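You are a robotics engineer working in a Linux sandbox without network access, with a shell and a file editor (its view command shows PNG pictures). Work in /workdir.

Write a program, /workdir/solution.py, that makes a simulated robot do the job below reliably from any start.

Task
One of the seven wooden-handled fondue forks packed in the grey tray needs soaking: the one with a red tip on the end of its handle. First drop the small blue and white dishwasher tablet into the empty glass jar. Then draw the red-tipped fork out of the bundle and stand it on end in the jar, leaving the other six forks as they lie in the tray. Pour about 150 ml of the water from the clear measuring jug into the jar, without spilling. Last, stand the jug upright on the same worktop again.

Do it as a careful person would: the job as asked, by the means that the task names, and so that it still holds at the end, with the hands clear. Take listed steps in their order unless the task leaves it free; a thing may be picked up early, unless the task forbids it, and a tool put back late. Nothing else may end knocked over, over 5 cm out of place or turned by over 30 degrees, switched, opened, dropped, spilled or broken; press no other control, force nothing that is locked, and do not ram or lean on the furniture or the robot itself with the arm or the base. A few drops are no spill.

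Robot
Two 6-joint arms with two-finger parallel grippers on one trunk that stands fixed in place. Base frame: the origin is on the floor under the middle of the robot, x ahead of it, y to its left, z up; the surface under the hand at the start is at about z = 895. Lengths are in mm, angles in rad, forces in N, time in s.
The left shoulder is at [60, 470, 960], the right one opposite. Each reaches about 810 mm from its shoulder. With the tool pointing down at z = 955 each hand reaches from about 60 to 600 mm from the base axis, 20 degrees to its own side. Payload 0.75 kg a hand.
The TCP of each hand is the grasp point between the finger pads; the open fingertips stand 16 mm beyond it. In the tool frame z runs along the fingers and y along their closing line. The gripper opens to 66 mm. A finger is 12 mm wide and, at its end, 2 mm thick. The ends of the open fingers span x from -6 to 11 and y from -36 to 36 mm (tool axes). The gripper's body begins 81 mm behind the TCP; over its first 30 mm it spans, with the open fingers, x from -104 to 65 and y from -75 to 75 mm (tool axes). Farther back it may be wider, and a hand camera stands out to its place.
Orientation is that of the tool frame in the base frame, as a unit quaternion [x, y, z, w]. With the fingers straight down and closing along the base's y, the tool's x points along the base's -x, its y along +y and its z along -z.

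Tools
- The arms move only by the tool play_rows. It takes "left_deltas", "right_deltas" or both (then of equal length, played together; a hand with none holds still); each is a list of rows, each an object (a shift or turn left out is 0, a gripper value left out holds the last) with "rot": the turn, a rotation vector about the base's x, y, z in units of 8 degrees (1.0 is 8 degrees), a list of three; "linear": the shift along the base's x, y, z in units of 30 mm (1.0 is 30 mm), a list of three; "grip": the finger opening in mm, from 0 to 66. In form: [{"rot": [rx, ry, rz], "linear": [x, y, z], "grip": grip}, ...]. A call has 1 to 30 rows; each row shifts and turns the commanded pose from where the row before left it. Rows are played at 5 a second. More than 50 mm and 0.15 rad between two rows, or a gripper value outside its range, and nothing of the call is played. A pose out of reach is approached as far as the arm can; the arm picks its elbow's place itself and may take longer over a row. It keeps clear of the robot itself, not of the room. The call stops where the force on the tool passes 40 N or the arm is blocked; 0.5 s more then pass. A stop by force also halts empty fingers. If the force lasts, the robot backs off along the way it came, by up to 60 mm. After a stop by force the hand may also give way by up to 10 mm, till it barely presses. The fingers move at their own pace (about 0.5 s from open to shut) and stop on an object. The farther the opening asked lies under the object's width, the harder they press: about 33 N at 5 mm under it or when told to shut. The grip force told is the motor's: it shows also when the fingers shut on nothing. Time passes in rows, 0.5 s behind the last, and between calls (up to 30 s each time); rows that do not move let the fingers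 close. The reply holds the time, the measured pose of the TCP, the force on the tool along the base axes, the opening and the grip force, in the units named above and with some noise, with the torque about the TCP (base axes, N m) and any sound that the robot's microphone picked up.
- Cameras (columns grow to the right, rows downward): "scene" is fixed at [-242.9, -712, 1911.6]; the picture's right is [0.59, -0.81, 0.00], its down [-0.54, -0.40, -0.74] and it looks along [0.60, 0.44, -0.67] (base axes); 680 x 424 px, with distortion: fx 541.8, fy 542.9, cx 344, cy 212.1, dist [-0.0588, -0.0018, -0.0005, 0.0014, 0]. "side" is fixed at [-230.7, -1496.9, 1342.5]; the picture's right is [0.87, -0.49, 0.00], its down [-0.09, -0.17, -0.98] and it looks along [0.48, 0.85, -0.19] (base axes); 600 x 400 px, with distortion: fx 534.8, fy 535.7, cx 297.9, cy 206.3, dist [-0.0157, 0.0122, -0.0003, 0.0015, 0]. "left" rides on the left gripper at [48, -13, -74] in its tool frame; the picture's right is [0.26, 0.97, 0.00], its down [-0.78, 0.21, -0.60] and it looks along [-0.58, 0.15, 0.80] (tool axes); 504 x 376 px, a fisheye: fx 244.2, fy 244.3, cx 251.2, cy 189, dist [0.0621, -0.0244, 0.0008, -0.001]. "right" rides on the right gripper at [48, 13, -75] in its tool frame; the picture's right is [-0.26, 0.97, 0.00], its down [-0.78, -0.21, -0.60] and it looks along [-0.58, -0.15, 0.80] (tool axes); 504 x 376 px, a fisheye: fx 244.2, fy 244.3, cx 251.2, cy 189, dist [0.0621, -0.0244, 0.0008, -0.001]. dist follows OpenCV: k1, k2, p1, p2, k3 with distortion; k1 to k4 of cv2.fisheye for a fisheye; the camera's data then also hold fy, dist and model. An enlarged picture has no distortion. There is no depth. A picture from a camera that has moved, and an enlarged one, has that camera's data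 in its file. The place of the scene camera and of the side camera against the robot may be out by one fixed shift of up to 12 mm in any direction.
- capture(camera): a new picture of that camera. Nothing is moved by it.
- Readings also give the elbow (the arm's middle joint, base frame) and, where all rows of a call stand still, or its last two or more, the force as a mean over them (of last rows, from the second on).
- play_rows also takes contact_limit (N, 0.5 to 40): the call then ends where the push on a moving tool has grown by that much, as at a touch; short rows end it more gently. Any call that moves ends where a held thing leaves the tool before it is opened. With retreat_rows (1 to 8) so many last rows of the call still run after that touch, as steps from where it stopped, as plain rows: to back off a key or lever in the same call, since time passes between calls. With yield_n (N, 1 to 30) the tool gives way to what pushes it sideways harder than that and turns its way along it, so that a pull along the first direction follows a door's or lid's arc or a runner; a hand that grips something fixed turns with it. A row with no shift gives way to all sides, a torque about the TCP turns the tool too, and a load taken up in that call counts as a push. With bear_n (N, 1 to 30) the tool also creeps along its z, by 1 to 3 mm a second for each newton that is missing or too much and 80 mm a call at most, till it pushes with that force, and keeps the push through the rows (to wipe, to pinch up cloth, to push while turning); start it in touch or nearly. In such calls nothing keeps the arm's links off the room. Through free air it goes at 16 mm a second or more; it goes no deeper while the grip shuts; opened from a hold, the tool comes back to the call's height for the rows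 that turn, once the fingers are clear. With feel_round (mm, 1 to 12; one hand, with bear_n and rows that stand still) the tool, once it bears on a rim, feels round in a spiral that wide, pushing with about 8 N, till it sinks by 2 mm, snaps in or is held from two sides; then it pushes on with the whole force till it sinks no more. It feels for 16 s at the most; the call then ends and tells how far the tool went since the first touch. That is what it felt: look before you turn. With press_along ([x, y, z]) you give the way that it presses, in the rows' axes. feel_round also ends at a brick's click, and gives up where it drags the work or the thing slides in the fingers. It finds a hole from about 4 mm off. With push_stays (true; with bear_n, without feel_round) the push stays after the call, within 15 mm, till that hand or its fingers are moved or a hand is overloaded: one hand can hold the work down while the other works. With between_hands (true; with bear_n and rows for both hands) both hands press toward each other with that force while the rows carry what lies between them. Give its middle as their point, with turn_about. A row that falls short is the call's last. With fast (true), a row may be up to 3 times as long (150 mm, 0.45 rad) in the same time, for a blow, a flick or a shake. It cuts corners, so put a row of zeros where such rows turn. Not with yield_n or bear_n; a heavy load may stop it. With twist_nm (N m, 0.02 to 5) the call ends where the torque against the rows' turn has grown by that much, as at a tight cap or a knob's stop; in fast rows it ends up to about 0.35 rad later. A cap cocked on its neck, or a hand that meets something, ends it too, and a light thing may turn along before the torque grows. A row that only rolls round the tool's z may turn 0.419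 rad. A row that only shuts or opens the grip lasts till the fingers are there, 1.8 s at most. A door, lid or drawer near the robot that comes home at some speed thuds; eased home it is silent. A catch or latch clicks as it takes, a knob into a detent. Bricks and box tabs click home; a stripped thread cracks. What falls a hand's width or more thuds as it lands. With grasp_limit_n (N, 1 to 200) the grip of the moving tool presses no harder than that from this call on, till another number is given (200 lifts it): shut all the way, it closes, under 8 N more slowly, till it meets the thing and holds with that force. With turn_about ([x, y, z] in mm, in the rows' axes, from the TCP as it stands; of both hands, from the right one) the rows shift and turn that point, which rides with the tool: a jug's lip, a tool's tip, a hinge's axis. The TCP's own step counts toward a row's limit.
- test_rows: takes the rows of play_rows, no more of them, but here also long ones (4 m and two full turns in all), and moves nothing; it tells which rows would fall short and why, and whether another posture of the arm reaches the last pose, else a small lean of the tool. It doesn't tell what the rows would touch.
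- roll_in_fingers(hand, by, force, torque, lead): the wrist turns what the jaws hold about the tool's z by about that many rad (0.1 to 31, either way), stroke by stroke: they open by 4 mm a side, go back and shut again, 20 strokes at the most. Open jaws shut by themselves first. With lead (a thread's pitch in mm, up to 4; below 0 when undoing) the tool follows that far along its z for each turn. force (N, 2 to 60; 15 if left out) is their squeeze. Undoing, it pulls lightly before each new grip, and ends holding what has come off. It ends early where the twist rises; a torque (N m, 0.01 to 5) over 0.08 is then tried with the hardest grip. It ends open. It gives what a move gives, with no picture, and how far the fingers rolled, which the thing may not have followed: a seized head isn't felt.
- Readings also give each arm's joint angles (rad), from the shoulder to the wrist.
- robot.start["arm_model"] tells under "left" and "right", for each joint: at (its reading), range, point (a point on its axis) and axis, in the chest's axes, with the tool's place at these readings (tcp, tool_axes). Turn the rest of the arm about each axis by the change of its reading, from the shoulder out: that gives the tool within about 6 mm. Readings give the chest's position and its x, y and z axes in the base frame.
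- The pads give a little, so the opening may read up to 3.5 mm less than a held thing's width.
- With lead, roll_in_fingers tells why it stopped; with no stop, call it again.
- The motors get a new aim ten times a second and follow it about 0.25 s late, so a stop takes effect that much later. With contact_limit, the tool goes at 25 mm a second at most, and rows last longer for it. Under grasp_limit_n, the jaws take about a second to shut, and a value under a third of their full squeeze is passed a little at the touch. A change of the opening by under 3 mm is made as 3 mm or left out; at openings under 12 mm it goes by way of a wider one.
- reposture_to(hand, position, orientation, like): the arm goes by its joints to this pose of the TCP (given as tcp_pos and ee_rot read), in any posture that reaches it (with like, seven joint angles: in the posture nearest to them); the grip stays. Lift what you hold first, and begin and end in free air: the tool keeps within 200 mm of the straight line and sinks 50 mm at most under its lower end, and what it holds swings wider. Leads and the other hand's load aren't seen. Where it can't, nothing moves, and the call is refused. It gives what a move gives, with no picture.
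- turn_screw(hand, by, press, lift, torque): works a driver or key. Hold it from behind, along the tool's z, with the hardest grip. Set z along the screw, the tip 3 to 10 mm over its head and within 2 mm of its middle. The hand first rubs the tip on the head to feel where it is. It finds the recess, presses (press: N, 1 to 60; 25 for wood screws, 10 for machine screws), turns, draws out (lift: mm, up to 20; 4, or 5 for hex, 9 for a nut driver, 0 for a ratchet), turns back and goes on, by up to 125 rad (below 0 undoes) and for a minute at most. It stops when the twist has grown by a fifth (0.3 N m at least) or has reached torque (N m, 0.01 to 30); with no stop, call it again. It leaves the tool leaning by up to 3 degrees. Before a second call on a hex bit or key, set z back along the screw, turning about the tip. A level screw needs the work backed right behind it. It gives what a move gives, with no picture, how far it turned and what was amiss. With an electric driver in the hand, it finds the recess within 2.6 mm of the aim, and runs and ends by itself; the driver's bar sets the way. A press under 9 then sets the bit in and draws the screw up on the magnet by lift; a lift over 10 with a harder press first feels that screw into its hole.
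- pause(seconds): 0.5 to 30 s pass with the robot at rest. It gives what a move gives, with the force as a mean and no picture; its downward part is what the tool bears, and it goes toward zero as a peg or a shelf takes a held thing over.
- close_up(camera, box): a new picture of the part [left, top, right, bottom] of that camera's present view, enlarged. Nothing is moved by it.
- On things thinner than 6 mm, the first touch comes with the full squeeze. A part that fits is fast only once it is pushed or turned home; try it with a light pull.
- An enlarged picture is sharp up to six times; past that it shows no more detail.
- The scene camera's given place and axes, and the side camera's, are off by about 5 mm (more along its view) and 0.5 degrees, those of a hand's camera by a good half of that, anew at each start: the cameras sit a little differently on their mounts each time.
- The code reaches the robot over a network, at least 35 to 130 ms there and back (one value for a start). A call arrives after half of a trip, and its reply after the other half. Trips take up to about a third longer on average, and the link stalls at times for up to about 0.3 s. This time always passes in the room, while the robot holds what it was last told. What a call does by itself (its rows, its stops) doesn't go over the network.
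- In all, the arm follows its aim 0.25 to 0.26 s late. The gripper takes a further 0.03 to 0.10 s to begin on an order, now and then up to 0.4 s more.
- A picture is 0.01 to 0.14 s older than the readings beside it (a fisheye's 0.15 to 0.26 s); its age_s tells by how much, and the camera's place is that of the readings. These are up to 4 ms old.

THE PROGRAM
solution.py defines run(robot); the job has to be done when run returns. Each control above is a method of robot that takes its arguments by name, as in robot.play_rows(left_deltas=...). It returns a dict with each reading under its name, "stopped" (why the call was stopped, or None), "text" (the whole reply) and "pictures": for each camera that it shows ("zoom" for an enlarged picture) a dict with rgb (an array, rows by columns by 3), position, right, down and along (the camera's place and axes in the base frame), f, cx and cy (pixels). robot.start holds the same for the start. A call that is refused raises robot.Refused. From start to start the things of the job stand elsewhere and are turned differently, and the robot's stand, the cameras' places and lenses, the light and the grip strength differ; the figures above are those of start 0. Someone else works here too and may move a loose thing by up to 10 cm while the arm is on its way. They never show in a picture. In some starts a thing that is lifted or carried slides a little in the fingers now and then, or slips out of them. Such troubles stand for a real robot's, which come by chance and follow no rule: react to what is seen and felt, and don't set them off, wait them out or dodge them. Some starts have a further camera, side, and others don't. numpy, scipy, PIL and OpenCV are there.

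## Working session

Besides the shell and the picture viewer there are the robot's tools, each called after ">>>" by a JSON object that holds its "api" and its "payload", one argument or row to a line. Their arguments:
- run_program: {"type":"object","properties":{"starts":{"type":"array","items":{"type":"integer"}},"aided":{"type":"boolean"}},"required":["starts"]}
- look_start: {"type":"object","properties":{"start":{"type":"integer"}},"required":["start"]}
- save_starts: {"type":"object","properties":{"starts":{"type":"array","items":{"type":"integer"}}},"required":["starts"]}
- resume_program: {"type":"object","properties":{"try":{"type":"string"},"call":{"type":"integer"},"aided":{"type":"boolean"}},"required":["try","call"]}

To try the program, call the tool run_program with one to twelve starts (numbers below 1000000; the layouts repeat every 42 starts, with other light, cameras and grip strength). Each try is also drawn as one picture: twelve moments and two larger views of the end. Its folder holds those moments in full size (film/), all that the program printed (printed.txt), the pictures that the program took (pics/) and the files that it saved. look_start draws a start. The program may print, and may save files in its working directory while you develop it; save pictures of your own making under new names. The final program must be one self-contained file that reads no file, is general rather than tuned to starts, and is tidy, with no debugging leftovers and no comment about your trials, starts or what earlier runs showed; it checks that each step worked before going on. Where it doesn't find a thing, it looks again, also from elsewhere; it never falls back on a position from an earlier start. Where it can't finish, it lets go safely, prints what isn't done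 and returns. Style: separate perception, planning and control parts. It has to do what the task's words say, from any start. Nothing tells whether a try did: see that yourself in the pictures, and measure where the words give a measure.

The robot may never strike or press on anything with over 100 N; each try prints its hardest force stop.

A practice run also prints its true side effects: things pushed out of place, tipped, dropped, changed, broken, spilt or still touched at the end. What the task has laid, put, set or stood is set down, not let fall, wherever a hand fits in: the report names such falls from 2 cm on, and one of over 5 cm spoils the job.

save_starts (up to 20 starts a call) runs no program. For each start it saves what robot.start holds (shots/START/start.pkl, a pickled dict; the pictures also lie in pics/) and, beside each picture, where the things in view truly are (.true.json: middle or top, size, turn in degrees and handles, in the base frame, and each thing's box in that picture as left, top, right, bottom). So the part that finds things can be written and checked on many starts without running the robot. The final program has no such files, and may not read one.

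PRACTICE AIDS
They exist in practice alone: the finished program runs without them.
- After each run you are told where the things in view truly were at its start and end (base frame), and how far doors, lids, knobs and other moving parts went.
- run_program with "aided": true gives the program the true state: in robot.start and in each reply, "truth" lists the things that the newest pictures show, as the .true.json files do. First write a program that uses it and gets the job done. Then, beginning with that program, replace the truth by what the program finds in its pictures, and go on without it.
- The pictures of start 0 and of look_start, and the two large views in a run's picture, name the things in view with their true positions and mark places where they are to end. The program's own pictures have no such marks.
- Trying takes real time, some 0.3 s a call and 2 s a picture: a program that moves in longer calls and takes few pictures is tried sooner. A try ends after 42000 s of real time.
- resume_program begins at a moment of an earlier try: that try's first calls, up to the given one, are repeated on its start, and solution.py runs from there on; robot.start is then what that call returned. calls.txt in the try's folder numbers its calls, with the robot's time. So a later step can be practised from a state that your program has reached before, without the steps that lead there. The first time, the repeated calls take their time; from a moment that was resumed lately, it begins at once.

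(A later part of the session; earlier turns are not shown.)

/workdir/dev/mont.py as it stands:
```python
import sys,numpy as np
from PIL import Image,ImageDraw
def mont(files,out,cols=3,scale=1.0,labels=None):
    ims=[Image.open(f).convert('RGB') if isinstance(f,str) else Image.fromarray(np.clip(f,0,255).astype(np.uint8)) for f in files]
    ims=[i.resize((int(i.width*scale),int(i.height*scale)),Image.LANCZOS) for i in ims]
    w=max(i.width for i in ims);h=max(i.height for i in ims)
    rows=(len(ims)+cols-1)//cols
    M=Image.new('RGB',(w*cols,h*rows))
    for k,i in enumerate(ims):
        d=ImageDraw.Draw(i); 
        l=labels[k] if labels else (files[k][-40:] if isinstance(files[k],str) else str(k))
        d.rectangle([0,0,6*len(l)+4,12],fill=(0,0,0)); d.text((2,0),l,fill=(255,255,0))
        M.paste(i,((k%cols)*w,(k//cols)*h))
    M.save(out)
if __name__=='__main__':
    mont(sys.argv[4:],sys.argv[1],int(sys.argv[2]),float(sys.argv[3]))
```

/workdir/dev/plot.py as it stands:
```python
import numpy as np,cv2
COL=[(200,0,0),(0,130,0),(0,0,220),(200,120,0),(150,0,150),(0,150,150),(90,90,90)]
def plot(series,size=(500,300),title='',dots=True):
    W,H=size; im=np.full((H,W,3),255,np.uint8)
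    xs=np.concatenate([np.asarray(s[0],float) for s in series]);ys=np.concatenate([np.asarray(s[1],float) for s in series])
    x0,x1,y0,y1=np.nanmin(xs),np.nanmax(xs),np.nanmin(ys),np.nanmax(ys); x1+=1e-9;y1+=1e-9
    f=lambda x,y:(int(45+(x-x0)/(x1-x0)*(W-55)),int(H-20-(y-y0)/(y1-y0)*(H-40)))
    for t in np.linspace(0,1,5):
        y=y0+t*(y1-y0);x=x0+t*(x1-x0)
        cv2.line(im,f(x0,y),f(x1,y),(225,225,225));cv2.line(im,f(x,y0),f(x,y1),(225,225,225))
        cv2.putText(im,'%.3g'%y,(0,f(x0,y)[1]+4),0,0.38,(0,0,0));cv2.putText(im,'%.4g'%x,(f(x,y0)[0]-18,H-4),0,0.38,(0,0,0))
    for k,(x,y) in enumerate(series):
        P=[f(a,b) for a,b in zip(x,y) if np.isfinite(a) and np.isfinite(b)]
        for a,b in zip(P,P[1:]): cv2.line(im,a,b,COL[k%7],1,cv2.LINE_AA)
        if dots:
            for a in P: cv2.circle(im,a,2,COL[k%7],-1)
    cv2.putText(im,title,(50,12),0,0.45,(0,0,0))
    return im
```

```bash
cd /workdir; cat parts/b_outline.py parts/d_things.py
```

```text
# ======================================================================================
# Perception: fitting the outline of a known shape to pictures
# ======================================================================================


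def sample(image, pixels):
    """The picture's values at pixels of any shape (..., 2)."""
    flat = np.asarray(pixels, np.float32).reshape(-1, 2)
    rows = np.resize(flat, (len(flat) // 1024 + 1, 1024, 2))
    values = cv2.remap(image, rows, None, cv2.INTER_LINEAR, borderMode=cv2.BORDER_REPLICATE)
    return values.reshape((-1,) + image.shape[2:])[:len(flat)].reshape(pixels.shape[:-1] + image.shape[2:])


def strokes(points, length=None):
    """A polyline as short straight pieces, shape (n, 2, 3)."""
    points = np.asarray(points, float)
    if length:
        parts = [np.linspace(a, b, max(round(np.linalg.norm(b - a) / length), 1), endpoint=False)
                 for a, b in zip(points, points[1:])]
        points = np.concatenate(parts + [points[-1:]])
    return np.stack([points[:-1], points[1:]], 1)


def edge_evidence(camera, ends, offsets, depth):
    """How much the picture differs between the two sides of each stroke, moved sideways by offsets."""
    tangent = ends[:, 1] - ends[:, 0]
    normal = unit(tangent[:, ::-1] * [1, -1] + 1e-9)
    step = offsets[1] - offsets[0]
    n = max(int(round(depth / step)), 2)
    across = offsets[0] + (np.arange(len(offsets) + 2 * n - 1) - n + 0.5) * step
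    along = np.linspace(0.04, 0.96, 12)
    pixels = (ends[:, None, None, 0] + across[None, :, None, None] * normal[:, None, None]
              + along[None, None, :, None] * tangent[:, None, None])
    values = sample(camera.rgb, pixels).astype(float)
    channels = np.stack([values.mean(-1), values[..., 0] - values[..., 2]], -1)
    floor = np.array([3.0, 3.0]) ** 2
    sums = [np.cumsum(np.pad((channels ** k).mean(2), ((0, 0), (1, 0), (0, 0))), 1) for k in (1, 2)]
    mean, square = [(s[:, n:] - s[:, :-n]) / n for s in sums]
    spread = np.maximum(square - mean ** 2, 0) + floor
    both = (spread[:, n:] + spread[:, :-n]) / 2 + (mean[:, n:] - mean[:, :-n]) ** 2 / 4
    score = (np.log(both) - np.log(spread[:, n:] * spread[:, :-n]) / 2).sum(-1)
    score[~camera.sees(pixels[:, n:-n + 1, 6], 3)] = 0
    return score, normal


def fit_outline(outline, cameras, start, spread, reaches, depth=3.0):
    """Adjust the numbers of a shape till its outline lies on edges in the pictures.

    outline(numbers, camera) gives strokes in space; it is searched for within each of reaches
    (mm) in turn. Returns the numbers and the mean evidence under each picture's strokes.
    """
    start, spread = np.array(start, float), np.array(spread, float)
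    numbers = start.copy()
    for reach in reaches:
        grid = np.linspace(-reach, reach, 2 * int(np.clip(reach * 3, 8, 30)) + 1)
        scores, slopes, owner = [], [], []
        for index, camera in enumerate(cameras):
            space = outline(numbers, camera)
            ends = camera.project(space)
            scale = camera.focal[0] / np.median(np.linalg.norm(space[:, 0] - camera.position, axis=1))
            score, normal = edge_evidence(camera, ends, grid * scale, max(depth * scale, 2.5))
            moved = [camera.project(outline(numbers + 0.01 * d, camera)) - ends for d in np.diag(spread)]
            used = camera.sees(ends.mean(1), 4)
            slopes.append((np.einsum("pnek,nk->np", moved, normal) / (0.02 * scale))[used])
            scores.append(np.sqrt(np.maximum(score[used], 0)))
            owner.append(np.full(used.sum(), index))
        score, slope, owner = np.concatenate(scores), np.concatenate(slopes), np.concatenate(owner)
        if len(score) < 4:
            return numbers, np.zeros(len(cameras))
        step, drawn = np.zeros(len(start)), (numbers - start) / spread
        for width in np.repeat(np.geomspace(reach * 0.7, max(reach / 8, 0.5), 6), 4):
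            near = np.exp(-0.5 * ((grid - (slope @ step)[:, None]) / width) ** 2)
            odds = near * np.exp(6 * np.minimum(score, 1.5))
            total = odds.sum(1) + 1e-9
            trust = total / (total + 20 * near.sum(1) + 1e-9) / max(width / 2, 0.5) ** 2
            aim = odds @ grid / total
            step = np.linalg.solve((slope.T * trust) @ slope + np.eye(len(start)), (slope.T * trust) @ aim - drawn)
        numbers = numbers + step * spread
    near = np.abs(grid - (slope @ step)[:, None]) < 0.8
    under = (score * near).max(1)
    return numbers, np.array([under[owner == i].mean() if (owner == i).any() else 0.0 for i in range(len(cameras))])


# ======================================================================================
# Perception: the things of the job. Each has a frame at the middle of its foot, z upward;
# the jug's spout lies along x; the fork's frame is at its red tip, with z towards the prongs.
# ======================================================================================

TABLET_SIZE = np.array([36.0, 26.0, 14.0])
JAR_HEIGHT, JAR_FLOOR, JAR_BORE, JAR_MOUTH = 125.0, 6.0, 41.0, 35.0
JAR_PROFILE = np.array([(43, 2), (44, 10), (44, 97), (38, 110), (38, JAR_HEIGHT)])  # radius, height
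JUG_HEIGHT = 140.0
JUG_PROFILE = np.array([(43, 1), (48, JUG_HEIGHT)])
JUG_HANDLE = np.array([(-52, 0, 118.7), (-73, 0, 117.5), (-83, 0, 114), (-88, 0, 105), (-87.3, 0, 87),
                       (-86.7, 0, 68), (-86, 0, 50), (-82, 0, 40), (-73, 0, 34.5), (-50, 0, 30)])
HANDLE_RADIUS = 6.2
FORK_LENGTH, FORK_HANDLE, FORK_RADIUS = 246.0, 100.0, 5.0
SURE = 0.95  # the evidence under an outline that shows a vessel is there


def standing(x, y, yaw=0.0, height=0.0):
    return pose(rotation(yaw * Z), on_top([x, y], height))


def yaw_of(T):
    return np.arctan2(T[1, 0], T[0, 0])


def ring(radius, height, angles):
    return np.stack(np.broadcast_arrays(radius * np.cos(angles), radius * np.sin(angles), height), -1)


def facing_arc(eye, radius, height, half=70 * DEG, count=8):
    """The part of a level circle that faces the eye."""
    return strokes(ring(radius, height, np.arctan2(eye[1], eye[0]) + np.linspace(-half, half, count + 1)))


def vessel_outline(profile, eye):
    """Flanks, rim and foot of a round vessel, as seen from eye in its own frame."""
    heights = np.linspace(profile[0, 1] + 4, profile[-1, 1], 9)
    radii = np.interp(heights, profile[:, 1], profile[:, 0])
    bearing, aside = np.arctan2(eye[1], eye[0]), np.arccos(np.minimum(radii / np.hypot(*eye[:2]), 0.9))
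    flanks = [strokes(ring(radii, heights, bearing + side * aside)) for side in (-1, 1)]
    return np.concatenate(flanks + [strokes(ring(*profile[-1], np.linspace(0.4, 2 * np.pi - 0.4, 19))),
                                    facing_arc(eye, *profile[0])])


def tube_outline(line, radius, eye):
    """The two flanks of a round bar along a line of points."""
    pieces = strokes(line)
    aside = radius * unit(np.cross(pieces[:, 1] - pieces[:, 0], pieces.mean(1) - eye))[:, None]
    return np.concatenate([pieces + aside, pieces - aside])


def jar_outline(eye):
    return vessel_outline(JAR_PROFILE, eye)


def jug_body_outline(eye):
    return vessel_outline(JUG_PROFILE, eye)


def jug_outline(eye):
    return np.concatenate([jug_body_outline(eye), tube_outline(JUG_HANDLE, HANDLE_RADIUS, eye)])


def tablet_outline(eye):
    """The border of the blue upper half."""
    sides = []
    for out, along in ((X, Y), (-X, Y), (Y, X), (-Y, X)):
        middle = out * TABLET_SIZE / 2
        height = TABLET_SIZE[2] / (2 if (eye - middle) @ out > 0 else 1)
        sides.append(strokes(middle + height * Z + np.outer(np.linspace(-0.4, 0.4, 4), along * TABLET_SIZE)))
    return np.concatenate(sides)


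def fork_outline(eye):
    across = unit(np.cross(Z, eye)) * FORK_RADIUS * 0.7
    ends = [[[*across[:2], z], [*-across[:2], z]] for z in (0.0, 10.0)]
    return np.concatenate([tube_outline(np.outer(np.linspace(2, FORK_HANDLE - 5, 9), Z), FORK_RADIUS, eye), ends])


def fit_thing(shape, T, cameras, shift, turn, reaches, depth=3.0, about=(0, 0, 0)):
    """Refine a thing's pose, doubtful by shift (mm) and turn (rad) along the base's axes; also the evidence."""
    spread = np.r_[np.broadcast_to(shift, 3), np.broadcast_to(turn, 3)].astype(float)
    free, pivot = spread > 0, pose(p=about)

    def moved(numbers):
        six = np.zeros(6)
        six[free] = numbers
        return nudged(T @ pivot, six) @ inverse(pivot)

    def outline(numbers, camera):
        P = moved(numbers)
        return apply(P, shape(apply(inverse(P), camera.position)))

    cameras = [c for c in cameras if c.sees(c.project(outline(0 * spread[free], c))).mean() > 0.4]
    if not cameras:
        return T, 0.0
    numbers, evidence = fit_outline(outline, cameras, 0 * spread[free], spread[free], reaches, depth)
    return moved(numbers), float(np.mean(np.sort(evidence)[::-1][:(len(evidence) + 1) // 2]))


def grid(low, high, step):
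    return np.stack(np.meshgrid(*[np.arange(a, b, step) for a, b in zip(low, high)]), -1).reshape(-1, 2)


def peaks(points, scores, apart, count):
    """The best points, no two of them near each other."""
    chosen = []
    while len(chosen) < count and len(points):
        chosen.append(points[np.argmax(scores)])
        far = np.linalg.norm(points - chosen[-1], axis=1) > apart
        points, scores = points[far], scores[far]
    return chosen


def veiled_places(views, places, count):
    """Those of some places where something round, pale and of a jar's size dims the worktop's speckle."""
    turn = np.r_[np.linspace(-90, 90, 7), [-90, 90] * 3, np.linspace(90, 270, 7)] * DEG
    height = np.r_[np.zeros(7), np.repeat([30, 60, 90], 2), np.full(7, 120)]
    scores = np.zeros(len(places))
    for view in views:
        eye = view.camera.position
        angles = np.arctan2(eye[1] - places[:, 1], eye[0] - places[:, 0])[:, None] + turn

        def behind(layer, radius):
            points = on_top(places)[:, None] + ring(radius, height, angles)
            ground = eye + (points - eye) * ((eye[2] - TOP) / np.maximum(eye[2] - points[..., 2], 1))[..., None]
            return sample(np.pad(layer[1:-1, 1:-1].astype(np.float32), 1), (ground[..., :2] - MAP_FROM)[..., ::-1])

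        colour = blur(view.rgb, 3)
        pale = (np.ptp(colour, axis=-1) < 0.25 * colour.max(-1)) & (colour.max(-1) > 60) & (view.detail > 0.25)
        inside = behind(view.bare, 32) + behind(view.bare, 12)
        scores += (behind(view.bare, 57) * behind(pale & ~view.bare, 32) - 0.5 * inside).sum(1)
    return peaks(places[scores > 0], scores[scores > 0], 50, count)


def handle_yaw(xy, cameras):
    """The jug's turn at which its handle is best seen."""
    yaws = np.arange(0, 360, 4) * DEG
    poses, total = [standing(*xy, yaw) for yaw in yaws], np.zeros(len(yaws))
    for camera in cameras:
        space = [apply(T, tube_outline(JUG_HANDLE, HANDLE_RADIUS, apply(inverse(T), camera.position))) for T in poses]
        scale = camera.focal[0] / np.linalg.norm(on_top(xy, 70) - camera.position)
        ends = camera.project(np.concatenate(space))
        score = edge_evidence(camera, ends, np.linspace(-2, 2, 7) * scale, max(4 * scale, 2.5))[0]
        score = np.minimum(np.sqrt(np.maximum(score.max(1), 0)), 1.2).reshape(len(yaws), 2, -1).min(1).mean(1)
        total += score - np.median(score)
    return yaws[np.argmax(total)]


def vessel_fits(shape, places, cameras):
    """(evidence, pose) of a round vessel fitted at each place, the best first."""
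    fits = [fit_thing(shape, standing(*xy), cameras, (8, 8, 0), 0, (16, 6, 3))[::-1] for xy in places]
    return sorted(fits, key=lambda fit: -fit[0])


def with_handle(body, cameras):
    """The jug's whole pose, given that of its round body."""
    T = standing(*body[:2, 3], handle_yaw(body[:2, 3], cameras))
    return fit_thing(jug_outline, T, cameras, (2, 2, 0), (0, 0, 0.1), (5, 2))[0]


def find_vessels(cameras, views):
    """The jar and the jug, anywhere on the worktop; None for both if one is missing."""
    places = veiled_places(views, grid([250, -430], [720, 340], 6), 5)
    pairs = [(min(a, b), a + b, jar, jug) for a, jar in vessel_fits(jar_outline, places, cameras)
             for b, jug in vessel_fits(jug_body_outline, places, cameras) if np.linalg.norm(jar[:2, 3] - jug[:2, 3]) > 80]
    weaker, _, jar, jug = max(pairs, key=lambda pair: pair[1], default=(0, 0, None, None))
    return (jar, with_handle(jug, cameras)) if weaker > SURE else (None, None)


def refind_vessel(shape, last, other, cameras):
    """A vessel that stood at last and may have been moved a hand's width, though not onto the other; or None."""
    fits = vessel_fits(shape, [last[:2, 3]], cameras)
    if fits[0][0] < SURE + 0.15:
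        places = last[:2, 3] + grid([-126, -126], [127, 127], 6)
        places = places[np.linalg.norm(places - other[:2, 3], axis=1) > 80]
        fits += vessel_fits(shape, veiled_places([TopView(camera) for camera in cameras], places, 3), cameras)
        fits.sort(key=lambda fit: -fit[0])
    print("      refind", [(round(e, 2), (T[:2, 3] - last[:2, 3]).round(1).tolist()) for e, T in fits[:2]])  #DBG
    return fits[0][1] if fits[0][0] > SURE else None


def patches(mask):
    """The pixels of each connected part of a mask."""
    _, labels, stats, _ = cv2.connectedComponentsWithStats(mask.astype(np.uint8))
    return [np.argwhere(labels == label)[:, ::-1] for label in np.flatnonzero(stats[1:, cv2.CC_STAT_AREA] >= 6) + 1]


def colour_blobs(camera, mask, height, least, most):
    """Patches of a mask with an area between least and most (mm2), as points at a height over the worktop."""
    blobs = []
    for pixels in patches(mask):
        points = camera.on_level(pixels, TOP + height)
        area = len(pixels) * (np.linalg.norm(points.mean(0) - camera.position) / camera.focal[0]) ** 2
        if least < area < most and camera.sees(pixels).all() and np.all(np.abs(points.mean(0)[:2] - [450, -50]) < [330, 560]):
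            blobs.append(points)
    return blobs


def agreed(points, within):
    """The mean of the largest group of points that lie together, or None."""
    if not len(points):
        return None
    points = np.array(points)
    near = np.linalg.norm(points[:, None] - points, axis=-1) < within
    return points[near[np.argmax(near.sum(1))]].mean(0)


def channels(camera):
    return np.moveaxis(blur(camera.rgb, 0.7) + 8, -1, 0)


def find_tablet(cameras, near=None, beside=None):
    """The tablet on the worktop, where it is near a pose that it had, or not in a jar that it lies beside; or None."""
    middles = []
    for camera in cameras:
        r, g, b = channels(camera)
        blue = (b > 1.35 * r) & (g > 1.15 * r) & (b > g) & (b > 70)
        middles += [blob.mean(0) for blob in colour_blobs(camera, blue, 11, 300, 1700)]
    middle = agreed([middle for middle in middles if (near is None or np.linalg.norm(middle[:2] - near[:2, 3]) < 12)
                     and (beside is None or np.linalg.norm(middle[:2] - beside[:2, 3]) > 48)], 15)
    if middle is None:
        return None
    fits = [fit_thing(tablet_outline, standing(*middle[:2], yaw), cameras, (4, 4, 0), (0, 0, 0.3), (6, 3, 1.5), 2.0)
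            for yaw in np.arange(0, 180, 30) * DEG]
    return max(fits, key=lambda fit: fit[1])[0]


def tablet_in(jar, cameras):
    """Where on the jar's floor the tablet lies, either side up, in the jar's frame; or None."""
    places = grid([-22, -22], [23, 23], 2)
    places = np.pad(places[np.linalg.norm(places, axis=1) < 23], ((0, 0), (0, 1)))
    turn = np.arange(8) * np.pi / 4
    lump = np.concatenate([ring(11, JAR_FLOOR + 3, turn), ring(11, JAR_FLOOR + 12, turn), ring(4, JAR_FLOOR + 8, turn)])
    shares = []
    for camera in cameras:
        pixels = camera.project(apply(jar, places[:, None] + lump))
        if camera.sees(pixels).all():
            colour = blur(camera.rgb, 1.5 * camera.focal[0] / np.linalg.norm(jar[:3, 3] - camera.position)) + 8
            floor = camera.project(apply(jar, ring(36, np.array([[10], [25]]), np.arange(24) * np.pi / 12)))
            seen = sample(colour, pixels) / np.median(sample(colour, floor), (0, 1))
            shares.append((((seen[..., 2] > 1.2 * seen[..., 0]) & (seen[..., 2] > 1)) | (seen.min(-1) > 1.22)).mean(1))
    print("      tablet shares", [round(float(s.max()), 2) for s in shares])  #DBG
    showing = [share for share in shares if share.max() > 0.7]
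    if 2 * len(showing) <= len(shares):
        return None
    share = np.mean(showing, 0)
    return places[share > share.max() - 0.05].mean(0)


def red_mask(camera):
    r, g, b = channels(camera)
    return (r > 1.75 * g) & (b > 0.8 * g) & (r > 60)


def red_tips(camera, height):
    return [blob.mean(0) for blob in colour_blobs(camera, red_mask(camera), height, 30, 260)]


def red_misses(camera, tips):
    """How far each of some points lies from the nearest line of sight to something small and red."""
    sight = tips - camera.position
    misses = np.full(len(tips), np.inf)
    for pixels in patches(red_mask(camera)):
        area = len(pixels) * (np.linalg.norm(sight, axis=1) / camera.focal[0]) ** 2
        miss = np.linalg.norm(np.cross(sight, camera.rays(pixels.mean(0))), axis=1)
        misses = np.where((area > 15) & (area < 300), np.minimum(misses, miss), misses)
    return misses


def find_fork(cameras):
    """The red-tipped fork with its handle resting on the tray's rim, or None."""
    tip = agreed([tip for camera in cameras for tip in red_tips(camera, 36)], 8)
    if tip is None:
        return None
    ways = [np.cos(7 * DEG) * heading(yaw) - np.sin(7 * DEG) * Z for yaw in np.arange(0, 360, 1.5) * DEG]
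    lines = tip + np.array(ways)[:, None] * np.arange(10, FORK_HANDLE - 10, 2)[:, None]
    wood = 0
    for camera in cameras:
        r, _, b = channels(camera)
        pixels = camera.project(lines)
        wood = wood + ((sample(r / b, pixels) > 1.3) & camera.sees(pixels)).mean(1)
    way = ways[np.argmax(ndimage.gaussian_filter1d(wood, 1.5, mode="wrap"))]
    T = pose(tool_axes(way, Z), tip - 4.5 * way - Z)
    return fit_thing(fork_outline, T, cameras, (2, 2, 1), (0.01, 0.01, 0.03), (3, 1.5), 2.0)[0]


def held_fork(expected, cameras):
    """The fork in the fingers, where it may have slid or swivelled a little; None if its red tip is not there."""
    slides = np.arange(-30, 31.0)
    misses = np.min([red_misses(camera, apply(expected, np.outer(slides + 4.5, Z))) for camera in cameras[:2]], 0)
    if misses.min() > 6:
        return None
    T = expected @ pose(p=slides[np.argmin(misses)] * Z)
    return fit_thing(fork_outline, T, cameras, 2, 0.06, (6, 3, 1.5), 2.0, about=FORK_HANDLE / 2 * Z)[0]


def leaning_fork(yaw, lean):
    """The fork in the jar's frame, with its prongs on the floor and its stem on the rim."""
    up = np.sin(lean) * heading(yaw) + np.cos(lean) * Z
    prongs = (JAR_MOUTH - 2) * heading(yaw) + JAR_HEIGHT * Z - up * (JAR_HEIGHT - JAR_FLOOR) / up[2]
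    return pose(tool_axes(-up, heading(yaw + np.pi / 2)), prongs + FORK_LENGTH * up)


def standing_fork(jar, cameras):
    """How the fork leans in the jar, in the jar's frame; None unless two pictures show its red tip up there."""
    forks = np.array([leaning_fork(yaw, lean) for yaw, lean in grid([0, 2], [360, 35], 3) * DEG])
    tips = apply(jar, forks[:, :3, 3] + 4.5 * forks[:, :3, 2])
    votes = np.sum([np.maximum(1 - (red_misses(camera, tips) / 25) ** 2, 0) for camera in cameras], 0)
    print("      standing votes", votes.max().round(2), len(cameras))  #DBG
    return forks[np.argmax(votes)] if votes.max() > 1.2 else None
```

```bash
cd /workdir; cat parts/f_space.py; cat dev/env.py dev/replay.py dev/sub.py dev/rec.py dev/t_plan.py dev/pics.py
```

```text
# ======================================================================================
# Planning: the free space, and ways through it. Bodies are arrays of balls (x, y, z, radius).
# ======================================================================================

LOW = 45.0  # nothing that lies on the front of the worktop stands higher
NO_BALLS = np.zeros((0, 4))
FINGER_BALLS = np.array([(3.5, 1, 11, 5.5), (4.5, 2.5, 1, 7.5), (5, 4, -11, 10), (6, 5.5, -26, 14), (8, 7, -44, 19)])
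HAND_BALLS = np.array([(0, -58, -84, 23), (0, -20, -84, 26), (0, 20, -84, 26), (0, 58, -84, 23),
                       (-84, 0, -114, 30), (-45, 0, -125, 18), (0, 0, -118, 32), (0, 0, -162, 38)], float)


def balls(points, radius):
    points = np.asarray(points, float)
    return np.concatenate([points, np.broadcast_to(radius, points.shape[:-1])[..., None]], -1)


def placed(T, body):
    """A body at a pose, or at each of many poses."""
    return balls(np.einsum("...ij,nj->...ni", T[..., :3, :3], body[:, :3]) + T[..., None, :3, 3], body[:, 3])


def gaps(body, other):
    """The least distance between two bodies."""
    apart = np.linalg.norm(body[..., :, None, :3] - other[..., None, :, :3], axis=-1)
    return (apart - body[..., :, None, 3] - other[..., None, :, 3]).min((-1, -2), initial=np.inf)


TABLET_BALLS = balls([(-7, 0, 7), (7, 0, 7)], 16)
FORK_BALLS = balls(np.outer(np.linspace(4, FORK_LENGTH - 4, 18), Z), 7)
HANDLE_BALLS = balls(JUG_HANDLE, 9)
JUG_BALLS = np.concatenate([balls(ring(r, z, np.arange(8) * np.pi / 4), 16) for r, z in
                            ((30, 14), (32, 52), (33, 90), (35, 127))] + [HANDLE_BALLS, balls([(51, 0, 135)], 8)])


class Figure:
    """An arm as balls, with its fingers at some opening (None leaves them out) and with what it holds."""

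    def __init__(self, arm, opening, held=NO_BALLS):
        self.kinematics = arm.kinematics
        camera = balls([apply(arm.mount, [0, 0, -8])], 17)
        fingers = [] if opening is None else [(FINGER_BALLS + [0, opening / 2, 0, 0]) * [1, side, 1, 1] for side in (-1, 1)]
        self.hand = np.concatenate([HAND_BALLS, camera, *fingers, held])

    def at(self, q):
        """The links and the hand at joint angles (n, 6)."""
        elbow, wrist, T, _ = self.kinematics.chain(q)
        joints = np.stack([np.broadcast_to(self.kinematics.shoulder, elbow.shape), elbow, wrist], -2)
        shares = np.array([(1, 0, 0), (0.7, 0.3, 0), (0.35, 0.65, 0), (0, 1, 0), (0, 0.8, 0.2), (0, 0.6, 0.4),
                           (0, 0.4, 0.6), (0, 0.2, 0.8), (0, 0, 1)])
        return balls(shares @ joints, np.array([75, 50, 50, 50, 38, 36, 40, 36, 38])), placed(T, self.hand)

    def whole(self, q):
        return np.concatenate(self.at(np.atleast_2d(q)), 1).reshape(-1, 4)


def ease(kinematics, q):
    """1 in a comfortable posture, down to 0 at a joint's end, a straight wrist or a stretched elbow."""
    bend = q[..., 2] + kinematics.fore_zero - kinematics.upper_zero
    measures = [(kinematics.slack(q) - 0.04) / 0.25, (q[..., 4] - 0.2) / 0.35, (bend - 0.4) / 0.5]
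    return np.nan_to_num(np.minimum(np.min(measures, 0), 1), nan=-1.0)


class Room:
    """What stands still: the wall, the cupboards over the worktop, and whatever hides the worktop's back half."""

    CELL, TALL = 10, 260.0
    BACK_HALF, CUPBOARDS, WALL = 310, 230, 600  # from the worktop's front edge
    CUPBOARD_FOOT = 1375.0

    def __init__(self, front, covered):
        self.front, self.covered = front, covered
        back = map_cells(self.CELL)[..., 0] > front + self.BACK_HALF
        self.to_tall = ndimage.distance_transform_edt(~(covered & back)) * self.CELL - self.CELL
        self.to_covered = ndimage.distance_transform_edt(~covered) * self.CELL - self.CELL

    def _lookup(self, layer, points):
        cells = (points[..., :2] - MAP_FROM + 0.5) / self.CELL - 0.5
        return ndimage.map_coordinates(layer, np.moveaxis(cells, -1, 0), order=1, mode="nearest")

    def bare_around(self, points):
        return self._lookup(self.to_covered, np.asarray(points, float))

    def covered_near(self, centre, radius):
        """What lies on the worktop round a place, as balls."""
        cells = map_cells(self.CELL)[::2, ::2][self.covered[::2, ::2]]
        return balls(on_top(cells[np.linalg.norm(cells - centre[:2], axis=1) < radius], 15), 17)

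    def distance(self, points):
        x, z = points[..., 0] - self.front, points[..., 2]
        return np.min([beside_or_over(self._lookup(self.to_tall, points), z - TOP - self.TALL),
                       beside_or_over(self.CUPBOARDS - x, self.CUPBOARD_FOOT - z), self.WALL - x], 0)


def beside_or_over(beside, over):
    """The distance from a block, given how far a point lies beside it and over it."""
    return np.hypot(np.maximum(beside, 0), np.maximum(over, 0)) + np.minimum(np.maximum(beside, over), 0)


class Space:
    """Where a figure may go among the room, upright vessels (pose, radius, height) and other bodies."""

    def __init__(self, figure, room, vessels=(), bodies=(), low=False):
        self.figure, self.room, self.vessels, self.low = figure, room, vessels, low
        self.bodies = np.concatenate([NO_BALLS, *bodies])

    def clearance(self, q):
        """How far the figure is from touching anything, at joint angles (n, 6); -1 in a bad posture."""
        result = np.full(len(q), -1.0)
        good = ease(self.figure.kinematics, q) > 0
        links, hand = self.figure.at(q[good])
        body = np.concatenate([links[:, 2:], hand], 1)
        points, height = body[..., :3], body[..., 2] - TOP
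        distances = [self.room.distance(points)]
        if self.low:
            distances.append(beside_or_over(self.room.bare_around(points), height - LOW))
            distances.append(height + 20)
        else:
            distances.append(height - LOW)
        for T, radius, top in self.vessels:
            distances.append(beside_or_over(np.linalg.norm(points[..., :2] - T[:2, 3], axis=-1) - radius, height - top))
        result[good] = np.min([(np.min(distances, 0) - body[..., 3]).min(1), gaps(body, self.bodies),
                               gaps(hand, links[:, :7]) + 20], 0)
        return result

    def route(self, start, goal, low, high, scale, joints=lambda states: states):
        """A short way between two states by way of others between low and high, as joint angles; or None.

        scale turns a state's numbers into something like mm; joints gives the joint angles of states.
        """
        chance = np.random.default_rng(0)
        nearby = np.linspace(start, goal, 200) + chance.normal(size=(200, len(start))) * 110 / scale
        states = np.vstack([start, goal, np.clip(nearby, low, high), chance.uniform(low, high, (500, len(start)))])
        room = self.clearance(joints(states))

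        def leg(a, b):
            count = int(np.abs((states[b] - states[a]) * scale).max() / 12) + 2
            return joints(np.linspace(states[a], states[b], count))

        for margin in (35, 22, 12):
            nodes = np.r_[0, 1, 2 + np.flatnonzero(room[2:] > margin + 5)[:160]]
            lengths = np.linalg.norm((states[nodes, None] - states[nodes]) * scale, axis=-1) + 60
            passed = {}
            for _ in range(250):
                before = csgraph.dijkstra(lengths, indices=0, return_predecessors=True)[1]
                if before[1] < 0:
                    break
                way = [1]
                while way[0]:
                    way.insert(0, before[way[0]])
                for a, b in zip(way, way[1:]):
                    if (a, b) not in passed:
                        q = leg(nodes[a], nodes[b])
                        ahead = np.linalg.norm((states[nodes[a]] - states[nodes[b]]) * scale) * np.linspace(0, 1, len(q))
                        need = np.minimum(room[nodes[a]] - 2 + 0.1 * ahead, room[nodes[b]] - 2 + 0.1 * ahead[::-1])
                        if np.any(self.clearance(q) < np.minimum(need, margin)) or np.abs(np.diff(q, axis=0)).max() > 0.25:
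                            lengths[a, b] = lengths[b, a] = np.inf
                            break
                        passed[a, b] = q
                else:
                    return np.concatenate([passed[a, b] for a, b in zip(way, way[1:])])
        return None

    def joint_route(self, start, goal):
        kinematics = self.figure.kinematics
        low, high = np.minimum(start, goal) - 0.6, np.maximum(start, goal) + 0.6
        low, high = np.maximum(low, kinematics.low), np.minimum(high, kinematics.high)
        return self.route(start, goal, low, high, np.array([450, 450, 350, 170, 200, 110]))
import sys,glob,pickle,json,os
import numpy as np
np.set_printoptions(suppress=True,linewidth=160,precision=2)
sys.path.insert(0,'/workdir/dev')
for _f in sorted(glob.glob('/workdir/parts/*.py')): exec(compile(open(_f).read(),_f,'exec'))
from mont import mont
from plot import plot
def start_of(s): return pickle.load(open(f'/workdir/shots/{s}/start.pkl','rb'))
_st=start_of(0)
KIN={h:Kinematics(_st['arm_model'][h],np.array(_st['chest position'],float)) for h in('left','right')}
def load_rec(run):
    log=pickle.load(open(f'/workdir/runs/{run}/rec.pkl','rb'))
    for n,k,r in log:
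        for p in r.get('pictures',{}).values(): p['rgb']=cv2.imdecode(p['rgb'],1)
    return log
def cam_of(d):
    c=Camera.__new__(Camera); c.__dict__.update(d); return c
def views(run): return [cam_of(d) for d in pickle.load(open(f'/workdir/runs/{run}/views.pkl','rb'))]
SURVEYS=[42,85,129,176,227,273,317,361,409,459]
def layout(s):
    th={}
    for k in (s%42,s%42+42,s%42+84):
      for f in glob.glob(f'/workdir/shots/{k}/pics/*.true.json'):
        for t in json.load(open(f))['things']:
            if t['name']=='right worktop' or 'centre' in t: th.setdefault(t['name'],[]).append(t)
    L={}; g=lambda n:th[n][0]
    t=g('dishwasher tablet'); L['tablet']=np.r_[t['centre'][:2],t['yaw']*DEG]
    L['jar']=np.array(g('empty jar')['centre'][:2])
    t=g('measuring jug'); L['jug']=np.r_[np.array(t['centre'][:2])+23.5*heading(t['yaw']*DEG)[:2],t['yaw']*DEG]
    L['fork']=np.array(g('fondue fork')['centre'][:2]); L['tray']=L['fork']-[0,3]
    w=g('right worktop')['top']; L['x0']=w[0]-200; L['dy']=w[1]+250
    return L
class Replay:
    """Plays a recorded try back to the code, offline."""
    class Refused(Exception): pass
    class End(BaseException): pass
    def __init__(s,run): s.log=load_rec(run); s.start=s.log[0][2]; s.i=0
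    def __getattr__(s,n):
        def f(**k):
            s.i+=1
            if s.i>=len(s.log): raise Replay.End()
            e=s.log[s.i]; assert e[0]==n,(s.i,e[0],n); s.last=e[2]; return e[2]
        return f
class FakeArm:
    def __init__(s,h):
        s.side=h; s.kinematics=KIN[h]; s.mount=inverse(pose(Rotation.from_quat(_st[h+'_ee_rot']).as_matrix(),_st[h+'_tcp_pos']))@Camera(_st['pictures'][h]).T
        s.q=Eyes.posture(s,*Eyes.PARK)
def fake_scene(s):
    L=layout(s); front,cov=pickle.load(open('/workdir/runs/018_start459/room.pkl','rb')); c=map_cells(10); R=layout(459)
    cov=cov&~((c[...,0]<front+330)&(c[...,1]<R['dy']+320))&(np.linalg.norm(c-R['jug'][:2]-[30,-10],axis=-1)>85)
    cov=ndimage.shift(cov,[round((L['x0']-280)/10),round((L['dy']+100)/10)],order=0,mode='nearest')
    cov|=(np.abs(c-L['tray'])<[83,128]).all(-1)
    way=np.array([0,-np.cos(7*DEG),-np.sin(7*DEG)])
    return Scene([FakeArm('right'),FakeArm('left')],L['x0'],cov,standing(*L['tablet']+[0,0,np.pi/2]),pose(tool_axes(way,Z),np.r_[L['fork'],917]-123*way),standing(*L['jar']),standing(*L['jug']))
exec(open('/workdir/dev/env.py').read())
import io,contextlib
def replay(run,upto,steps=None,quiet=True):
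    """Runs the job offline on a record until call upto; returns the job."""
    R=Replay(run); R.full=R.log; R.log=R.log[:upto+1]; job=Job(R); job.shots=[]
    for name in('from_hand','from_above'):
        def wrapf(f):
            def g(*a,**k):
                c=f(*a,**k); job.shots+=[(R.i,x) for x in c]; return c
            return g
        setattr(job.eyes,name,wrapf(getattr(job.eyes,name)))
    job.looks=[]; ti=job.take_in
    def take_in(c): job.looks.append((R.i,c)); return ti(c)
    job.take_in=take_in
    with contextlib.redirect_stdout(io.StringIO() if quiet else sys.stdout):
        try:
            job.carry_out()
        except Replay.End: pass
        except Trouble as e: print('TROUBLE',e)
    return job
def draw(cam,sets,k=1):
    im=cv2.resize(cam.rgb.clip(0,255).astype(np.uint8),None,fx=k,fy=k,interpolation=cv2.INTER_CUBIC)
    for P,col in sets:
        for p in cam.project(np.reshape(P,(-1,3))): cv2.circle(im,tuple(np.round((p+0.5)*k-0.5).astype(int)),1,col,-1)
    return im
def outl(shape,T,cam): return apply(T,shape(apply(inverse(T),cam.position)))
def sub(path,old,new,count=1):
    path=path if '/' in path else '/workdir/parts/'+path
    s=open(path).read(); assert old in s,(path,old[:60]); open(path,'w').write(s.replace(old,new,count))
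def redef(path,name,new):
    """Replace a top-level function or a method by name."""
    import re
    path=path if '/' in path else '/workdir/parts/'+path
    L=open(path).read().split('\n'); i=next(k for k,l in enumerate(L) if re.match(r'\s*def %s\('%name,l)); ind=len(L[i])-len(L[i].lstrip())
    j=i+1
    while j<len(L) and (not L[j].strip() or len(L[j])-len(L[j].lstrip())>ind): j+=1
    while not L[j-1].strip(): j-=1
    if not new:
        while not L[i-1].strip(): i-=1
    open(path,'w').write('\n'.join(L[:i]+(new.strip('\n').split('\n') if new else [])+L[j:]))


import pickle as _pickle, gc as _gc, builtins as _b
class _Rec:
    def __init__(s,robot,resume=None):
        s.r=robot; s.Refused=robot.Refused; s.old=[]
        if resume:
            s.old=_pickle.load(open('/workdir/runs/%s/rec.pkl'%resume[0],'rb'))[:resume[1]+1]
            s.log=[s.old.pop(0)]; s.start=s._full(s.log[0][2])
        else:
            s.start=robot.start; s.log=[('start',{},s._strip(robot.start))]
        s.replay=bool(resume)
    def _strip(s,r):
        r=dict(r)
        if 'pictures' in r: r['pictures']={k:dict(p,rgb=cv2.imencode('.png',p['rgb'])[1]) for k,p in r['pictures'].items()}
        return r
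    def _full(s,r):
        r=dict(r)
        if 'pictures' in r: r['pictures']={k:dict(p,rgb=cv2.imdecode(p['rgb'],1)) for k,p in r['pictures'].items()}
        return r
    def _fix(s):
        for a in [o for o in _gc.get_objects() if isinstance(o,Arm)]:
            h=a.side; rd=lambda r:pose(Rotation.from_quat(r[h+'_ee_rot']).as_matrix(),r[h+'_tcp_pos']); C=rd(s.start)
            for n,k,r in s.log[1:]:
                for row in k.get(h+'_deltas',[]):
                    C=nudged(C,np.r_[30*np.array(row.get('linear',[0,0,0])),8*DEG*np.array(row.get('rot',[0,0,0]))])
                if h+'_deltas' in k and r['stopped']: C=rd(r)
            a.command=C
    def __getattr__(s,n):
        def f(**k):
            if s.old:
                e=s.old.pop(0); assert e[0]==n,('replay differs at',len(s.log),e[0],n); s.log.append(e); r=s._full(e[2])
                if not s.old: s._fix(); print('--- live from call',len(s.log))
            else:
                r=getattr(s.r,n)(**k); s.log.append((n,k,s._strip(r)))
            s.last=r; return r
        return f
_run=run
def run(robot):
    r=_Rec(robot,globals().get('RESUME'))
    try: _run(r)
    finally: _pickle.dump(r.log,open('rec.pkl','wb'))
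exec(open('/workdir/dev/env.py').read())
import time
def gn(g): return ('H' if g[2,3]<110 else 'R%d/'%round(np.arctan2(g[1,3],g[0,3])/DEG))+'az%d p%d'%(round(np.arctan2(g[1,2],g[0,2])/DEG),round(np.arcsin(-g[2,2])/DEG))
for s in (map(int,sys.argv[1:]) if sys.argv[1:] else range(42)):
    sc=fake_scene(s); t=time.time(); out='%2d jar %s jug %s %4.0f|'%(s,sc.jar[:2,3],sc.jug[:2,3].round(),yaw_of(sc.jug)/DEG)
    pourers=find_pourers(sc)
    for k in range(3):
        p=plan_pour(sc,pourers,1.0)
        if p: break
        r=plan_restaging(sc,pourers)
        if r is None: out+=' NORESTAGE'; break
        out+=' %s %s %.1f-> %s %d |'%(r[0].side[0],gn(r[1]),taking_merits(sc,r[0],np.array([sc.jug,r[3]]),r[1][None],30).min(),r[3][:2,3].round(),round(yaw_of(r[3])/DEG)); sc.jug=r[3]
    d=0 if p is None else p[2]
    out+=' pour '+('NONE' if p is None else '%s %s dir%d %.1f %.1f'%(p[0].side[0],gn(p[1]),round(d/DEG),taking_merits(sc,p[0],sc.jug[None],p[1][None],30)[0,0],pouring_merits(sc,*p[:2]).max()))
    holds=footholds(d); sc=fake_scene(s)
    p=plan_fork(sc,holds); out+=' | fork '+('NONE' if p is None else '%s b%d %.1f'%(p[0].side[0],round(np.arccos(p[1][2,2])/DEG),plan_standing(sc,*p,holds)[0]))
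    print(out,'%.0fs'%(time.time()-t))
exec(open('/workdir/dev/env.py').read())
# usage: pics.py run first last [scale] [cols] [kinds]
run=sys.argv[1]; log=load_rec(run); a,b=int(sys.argv[2]),int(sys.argv[3]); ims=[];lab=[]
for i,(n,k,r) in enumerate(log):
    if a<=i<=b and (len(sys.argv)<7 or any(w in n+k.get('camera','') for w in sys.argv[6].split(','))):
        for name,p in r.get('pictures',{}).items(): ims.append(cv2.resize(p['rgb'],None,fx=504/p['rgb'].shape[1],fy=504/p['rgb'].shape[1],interpolation=cv2.INTER_AREA)); lab.append('%d %s'%(i,k.get('camera')))
mont(ims,'out/m.png',int(sys.argv[5]) if len(sys.argv)>5 else 4,float(sys.argv[4]) if len(sys.argv)>4 else 0.7,lab)
```

```bash
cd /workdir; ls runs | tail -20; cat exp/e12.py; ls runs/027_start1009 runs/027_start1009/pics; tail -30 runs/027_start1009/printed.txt
```

```text
018_start361
018_start409
018_start42
018_start459
018_start85
019_start42
020_start500
020_start501
021_start5
021_start500
022_start5
022_start500
023_start1008
023_start1009
023_start1010
023_start501
024_start3
025_start3
026_start1009
027_start1009
import pickle, numpy as np
BACK=0
def run(robot):
    log=pickle.load(open('/workdir/runs/023_start1009/rec.pkl','rb'))
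    def shot():
        robot.close_up(camera='right',box=[130,120,370,360])
    shot()
    if BACK: robot.play_rows(right_deltas=[{'linear':[-0.3,-0.1,0.1]},{},{}]); shot()
    for i in (269,270,271):
        r=robot.play_rows(**log[i][1]); print(i,r['right_tcp_pos'],r['right_grip_width'],r['right_grip_force'],[l for l in r['text'].split('\n') if 'sound' in l]); shot()
runs/027_start1009:
calls.txt
film
film.png
pics
printed.txt
solution.py

runs/027_start1009/pics:
308_zoom.json
308_zoom.png
309_zoom.json
309_zoom.png
311_zoom.json
311_zoom.png
313_zoom.json
313_zoom.png
315_zoom.json
315_zoom.png
317_zoom.json
317_zoom.png
269 [571.4, -154.3, 970.7] 7.4 33.3 []
270 [569.1, -154.2, 1001.4] 6.6 33.5 []
271 [566.9, -151.4, 1071.2] 6.6 33.1 []
```

```bash
cd /workdir; head -60 runs/023_start1008/printed.txt; echo ------; cat runs/023_start1009/printed.txt
```

```text
      tablet shares [0.0, 0.0, 0.04, 0.29, 0.0]
      standing votes 0.76 11
      levels [44.3, 42.5, 44.5, 44.1, 43.6]
   found [[302.0, 85.0], [370.0, -47.0], [394.0, 154.0], [577.0, -171.0]] -166 in jar False False water 210
== drop_tablet [24]
   tablet left 26.0 [-0.2 -2. ]
   tablet left 26.0 [-0.1  0.1]
      refind [(1.11, [-0.5, 1.2])]
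      refind [(0.94, [0.2, -0.0]), (0.94, [0.2, -0.0])]
While dropping the tablet into the jar: the jar is not to be seen.
   at [59]
   put down [301.  83.] -7 0.9
      tablet shares [0.0, 0.0, 0.0, 0.04, 0.08, 0.0, 0.0]
      standing votes 0.77 11
      levels [44.4, 43.9, 44.1, 44.1, 44.0, 43.9]
   found [[302.0, 85.0], [370.0, -48.0], [395.0, 154.0], [577.0, -171.0]] -166 in jar False False water 210
== drop_tablet [115]
   tablet left 26.0 [-1.9 -1.8]
   tablet left 26.0 [-0.3 -0.1]
      refind [(1.11, [-0.7, 1.1])]
      refind [(0.95, [0.1, -0.4]), (0.95, [0.1, -0.4])]
      tablet shares [0.67, 0.67, 0.92, 1.0, 0.88, 0.83, 0.92, 0.83]
      standing votes 0.76 12
      levels [44.4, 46.3, 43.1, 44.5, 44.2, 43.9, 43.8]
   found [None, [370.0, -48.0], [395.0, 154.0], [577.0, -171.0]] -166 in jar True False water 211
== stand_fork [185]
   fork shut right 95 [0.5 0.3 0.4] 0.8
   held [[1.8, -1.5, -2.4], [-2.4, 2.6, -2.5]]
      refind [(1.25, [0.2, -0.8])]
   down [-2.4  0.3  8.3] prongs [26.7  7.  17.4]
      tablet shares [0.67, 0.67, 0.88, 1.0, 0.96, 0.83, 0.96, 0.96, 0.92]
      standing votes 5.89 12
      levels [44.4, 45.8, 43.9, 44.7, 44.2, 43.9]
   found [None, [308.0, 77.0], [396.0, 155.0], [577.0, -171.0]] -166 in jar True True water 211
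== fill_jar [270]
   restage right [ 14.  44. 128.] [517. -51.] -120
   jug right 1.1 [2.2 0.3 0.8]
   jug right 0.95 [-1.5  0.2 -0.5]
   jug right 0.9 [-0.2 -0.1  0.6]
   put down [517. -51.] -120 2.2
Given up: the jar or the jug is nowhere to be seen. Not done: pouring the water.
Traceback (most recent call last):
  File "solution.py", line 2077, in run
    job.carry_out()
    ~~~~~~~~~~~~~^^
  File "solution.py", line 2071, in carry_out
    self.look_over()
    ~~~~~~~~~~~~~~^^
  File "solution.py", line 1852, in look_over
    raise Trouble(f"{missing} is nowhere to be seen")
<run_path>.Trouble: the jar or the jug is nowhere to be seen

During handling of the above exception, another exception occurred:

Traceback (most recent call last):
  File "solution.py", line 2127, in run
------
      tablet shares [0.04, 0.04, 0.0, 0.0, 0.0, 0.0, 0.46, 0.0, 0.0, 0.0]
      standing votes 0.0 12
      levels [46.7, 45.4, 46.5, 46.8, 47.8]
   found [[393.0, 10.0], [371.0, -113.0], [501.0, 23.0], [627.0, -235.0]] -118 in jar False False water 224
== drop_tablet [25]
   tablet right 26.0 [3.5 2.6]
   tablet right 26.0 [ 0.3 -0.3]
      refind [(1.07, [-0.3, -1.2]), (1.07, [-0.3, -1.2])]
      refind [(1.08, [-0.1, -0.2]), (1.08, [-0.1, -0.2])]
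      tablet shares [0.71, 0.71, 0.54, 0.75, 0.62, 0.71, 0.79, 0.92, 0.62, 0.83, 0.88]
      standing votes 0.0 13
      levels [46.8, 45.4, 46.5, 46.3, 48.0]
   found [None, [371.0, -113.0], [501.0, 23.0], [627.0, -235.0]] -117 in jar True False water 223
== stand_fork [98]
   fork shut right 95 [-0.   0.1  0.5] 0.7
   held [[1.8, -0.1, -1.8], [1.3, 1.3, -1.8]]
      refind [(1.34, [0.7, -0.0])]
   down [ 3.6 -1.6  3. ] prongs [-13.   17.3  12.4]
      tablet shares [0.71, 0.71, 0.17, 0.75, 0.71, 0.71, 0.58, 0.88, 0.67, 0.92, 0.83]
      standing votes 6.94 13
      levels [46.9, 46.1, 46.5, 46.3, 47.3, 47.0]
   found [None, [697.0, 56.0], [501.0, 23.0], [627.0, -236.0]] -117 in jar True True water 225
== fill_jar [186]
   restage right [-25. -39. 128.] [ 597. -236.] -80
   jug right 1.26 [1.3 0.8 0.5]
   jug right 1.24 [-0.2 -0.1 -0.8]
   jug right 1.02 [-1.1 -0.1  0.2]
   put down [ 597. -236.] -80 6.0
      tablet shares [0.71, 0.75, 0.42, 0.75, 0.62, 0.67, 0.79, 0.88, 0.67, 0.83]
      standing votes 5.95 12
      levels [46.8, 46.0, 46.2, 46.4, 45.9]
   found [None, [698.0, 55.0], [501.0, 23.0], [609.0, -218.0]] -59 in jar True True water 222
== fill_jar [250]
   pour right [-85.   6.  92.] 330
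   jug right 0.87 [ 1.1 -2.5 -2.4]
   jug right 0.78 [-0.7 -0.5 -3.2]
   jug right 0.77 [ 1.7 -3.   0.9]
      refind [(1.16, [-0.2, -0.7])]
   held 0.81 [-2.8  2.4 -0.8 -2.6  2.5  3.2] tilt 31.5
   held 0.62 [  3.5 -10.3  -2.2  -4.   -0.6   0.6] tilt 49.1
   held 0.65 [  0.3 -24.6  -0.5 -13.3   0.8  -1.3] tilt 60.3
      refind [(1.14, [-0.0, 0.1])]
   water 222 ready 58.6 end 79.6 [308]
   read tilt 79.3 lip [-6.5  0.5 28.7]
   held 0.66 [ 0.7 14.2  1.8  6.2  1.1  3.2] tilt 80.8
While pouring the water: the right hand has lost what it held.
   at [326]
Traceback (most recent call last):
  File "solution.py", line 2066, in carry_out
    step()
    ~~~~^^
  File "solution.py", line 2044, in fill_jar
    self.put_down()
    ~~~~~~~~~~~~~^^
  File "solution.py", line 1781, in put_down
    short = arm.creep(shifted(place, -2 * Z) @ grasp, -Z, 5, 2.5)
  File "solution.py", line 1577, in creep
    self.straight(shifted(T, (advance - left) * way), speed=40, play=0.8)
    ~~~~~~~~~~~~~^^^^^^^^^^^^^^^^^^^^^^^^^^^^^^^^^^^^^^^^^^^^^^^^^^^^^^^^
  File "solution.py", line 1556, in straight
    self.follow(self.joints_along([between(self.pose, T, t) for t in np.linspace(0, 1, count + 1)[1:]]), speed, 0.4, play=play)
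    ~~~~~~~~~~~^^^^^^^^^^^^^^^^^^^^^^^^^^^^^^^^^^^^^^^^^^^^^^^^^^^^^^^^^^^^^^^^^^^^^^^^^^^^^^^^^^^^^^^^^^^^^^^^^^^^^^^^^^^^^^^^
  File "solution.py", line 1544, in follow
    self._play(rows + [{}] * rest)
    ~~~~~~~~~~^^^^^^^^^^^^^^^^^^^^
  File "solution.py", line 1506, in _play
    self.note(self.robot.play_rows(**{self.side + "_deltas": rows}, **options))
    ~~~~~~~~~^^^^^^^^^^^^^^^^^^^^^^^^^^^^^^^^^^^^^^^^^^^^^^^^^^^^^^^^^^^^^^^^^^
  File "solution.py", line 1480, in note
    raise Trouble(f"the {side} hand has lost what it held")
<run_path>.Trouble: the right hand has lost what it held

During handling of the above exception, another exception occurred:

Traceback (most recent call last):
  File "solution.py", line 2127, in run
    try: _run(r)
         ~~~~^^^
  File "solution.py", line 2077, in run
    job.carry_out()
    ~~~~~~~~~~~~~^^
  File "solution.py", line 2070, in carry_out
    self.recover()
    ~~~~~~~~~~~~^^
  File "solution.py", line 1796, in recover
    space = self.scene.space(arm, arm.opening, held, without=["other arm"] + ["jug"] * (loaded and self.load.body is JUG_BALLS))
                                                                             ~~~~~~~~^~~~~~~~~~~~~~~~~~~~~~~~~~~~~~~~~~~~~~~~~~
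TypeError: can't multiply sequence by non-int of type 'NoneType'
```

```bash
cd /workdir; export OMP_NUM_THREADS=1; python3 - <<'E'
exec(open('dev/env.py').read())
ims=[];lab=[]
for r in ('026_start1009','027_start1009'):
    for f in sorted(glob.glob(f'runs/{r}/pics/*.png')):
        ims.append(cv2.imread(f)[...,::-1]); lab.append(r[:3]+' '+os.path.basename(f)[:3])
print(lab)
mont(ims,'out/m.png',4,0.7,lab)
E
```

```text
['026 307', '026 308', '026 310', '026 312', '026 314', '027 308', '027 309', '027 311', '027 313', '027 315', '027 317']
```

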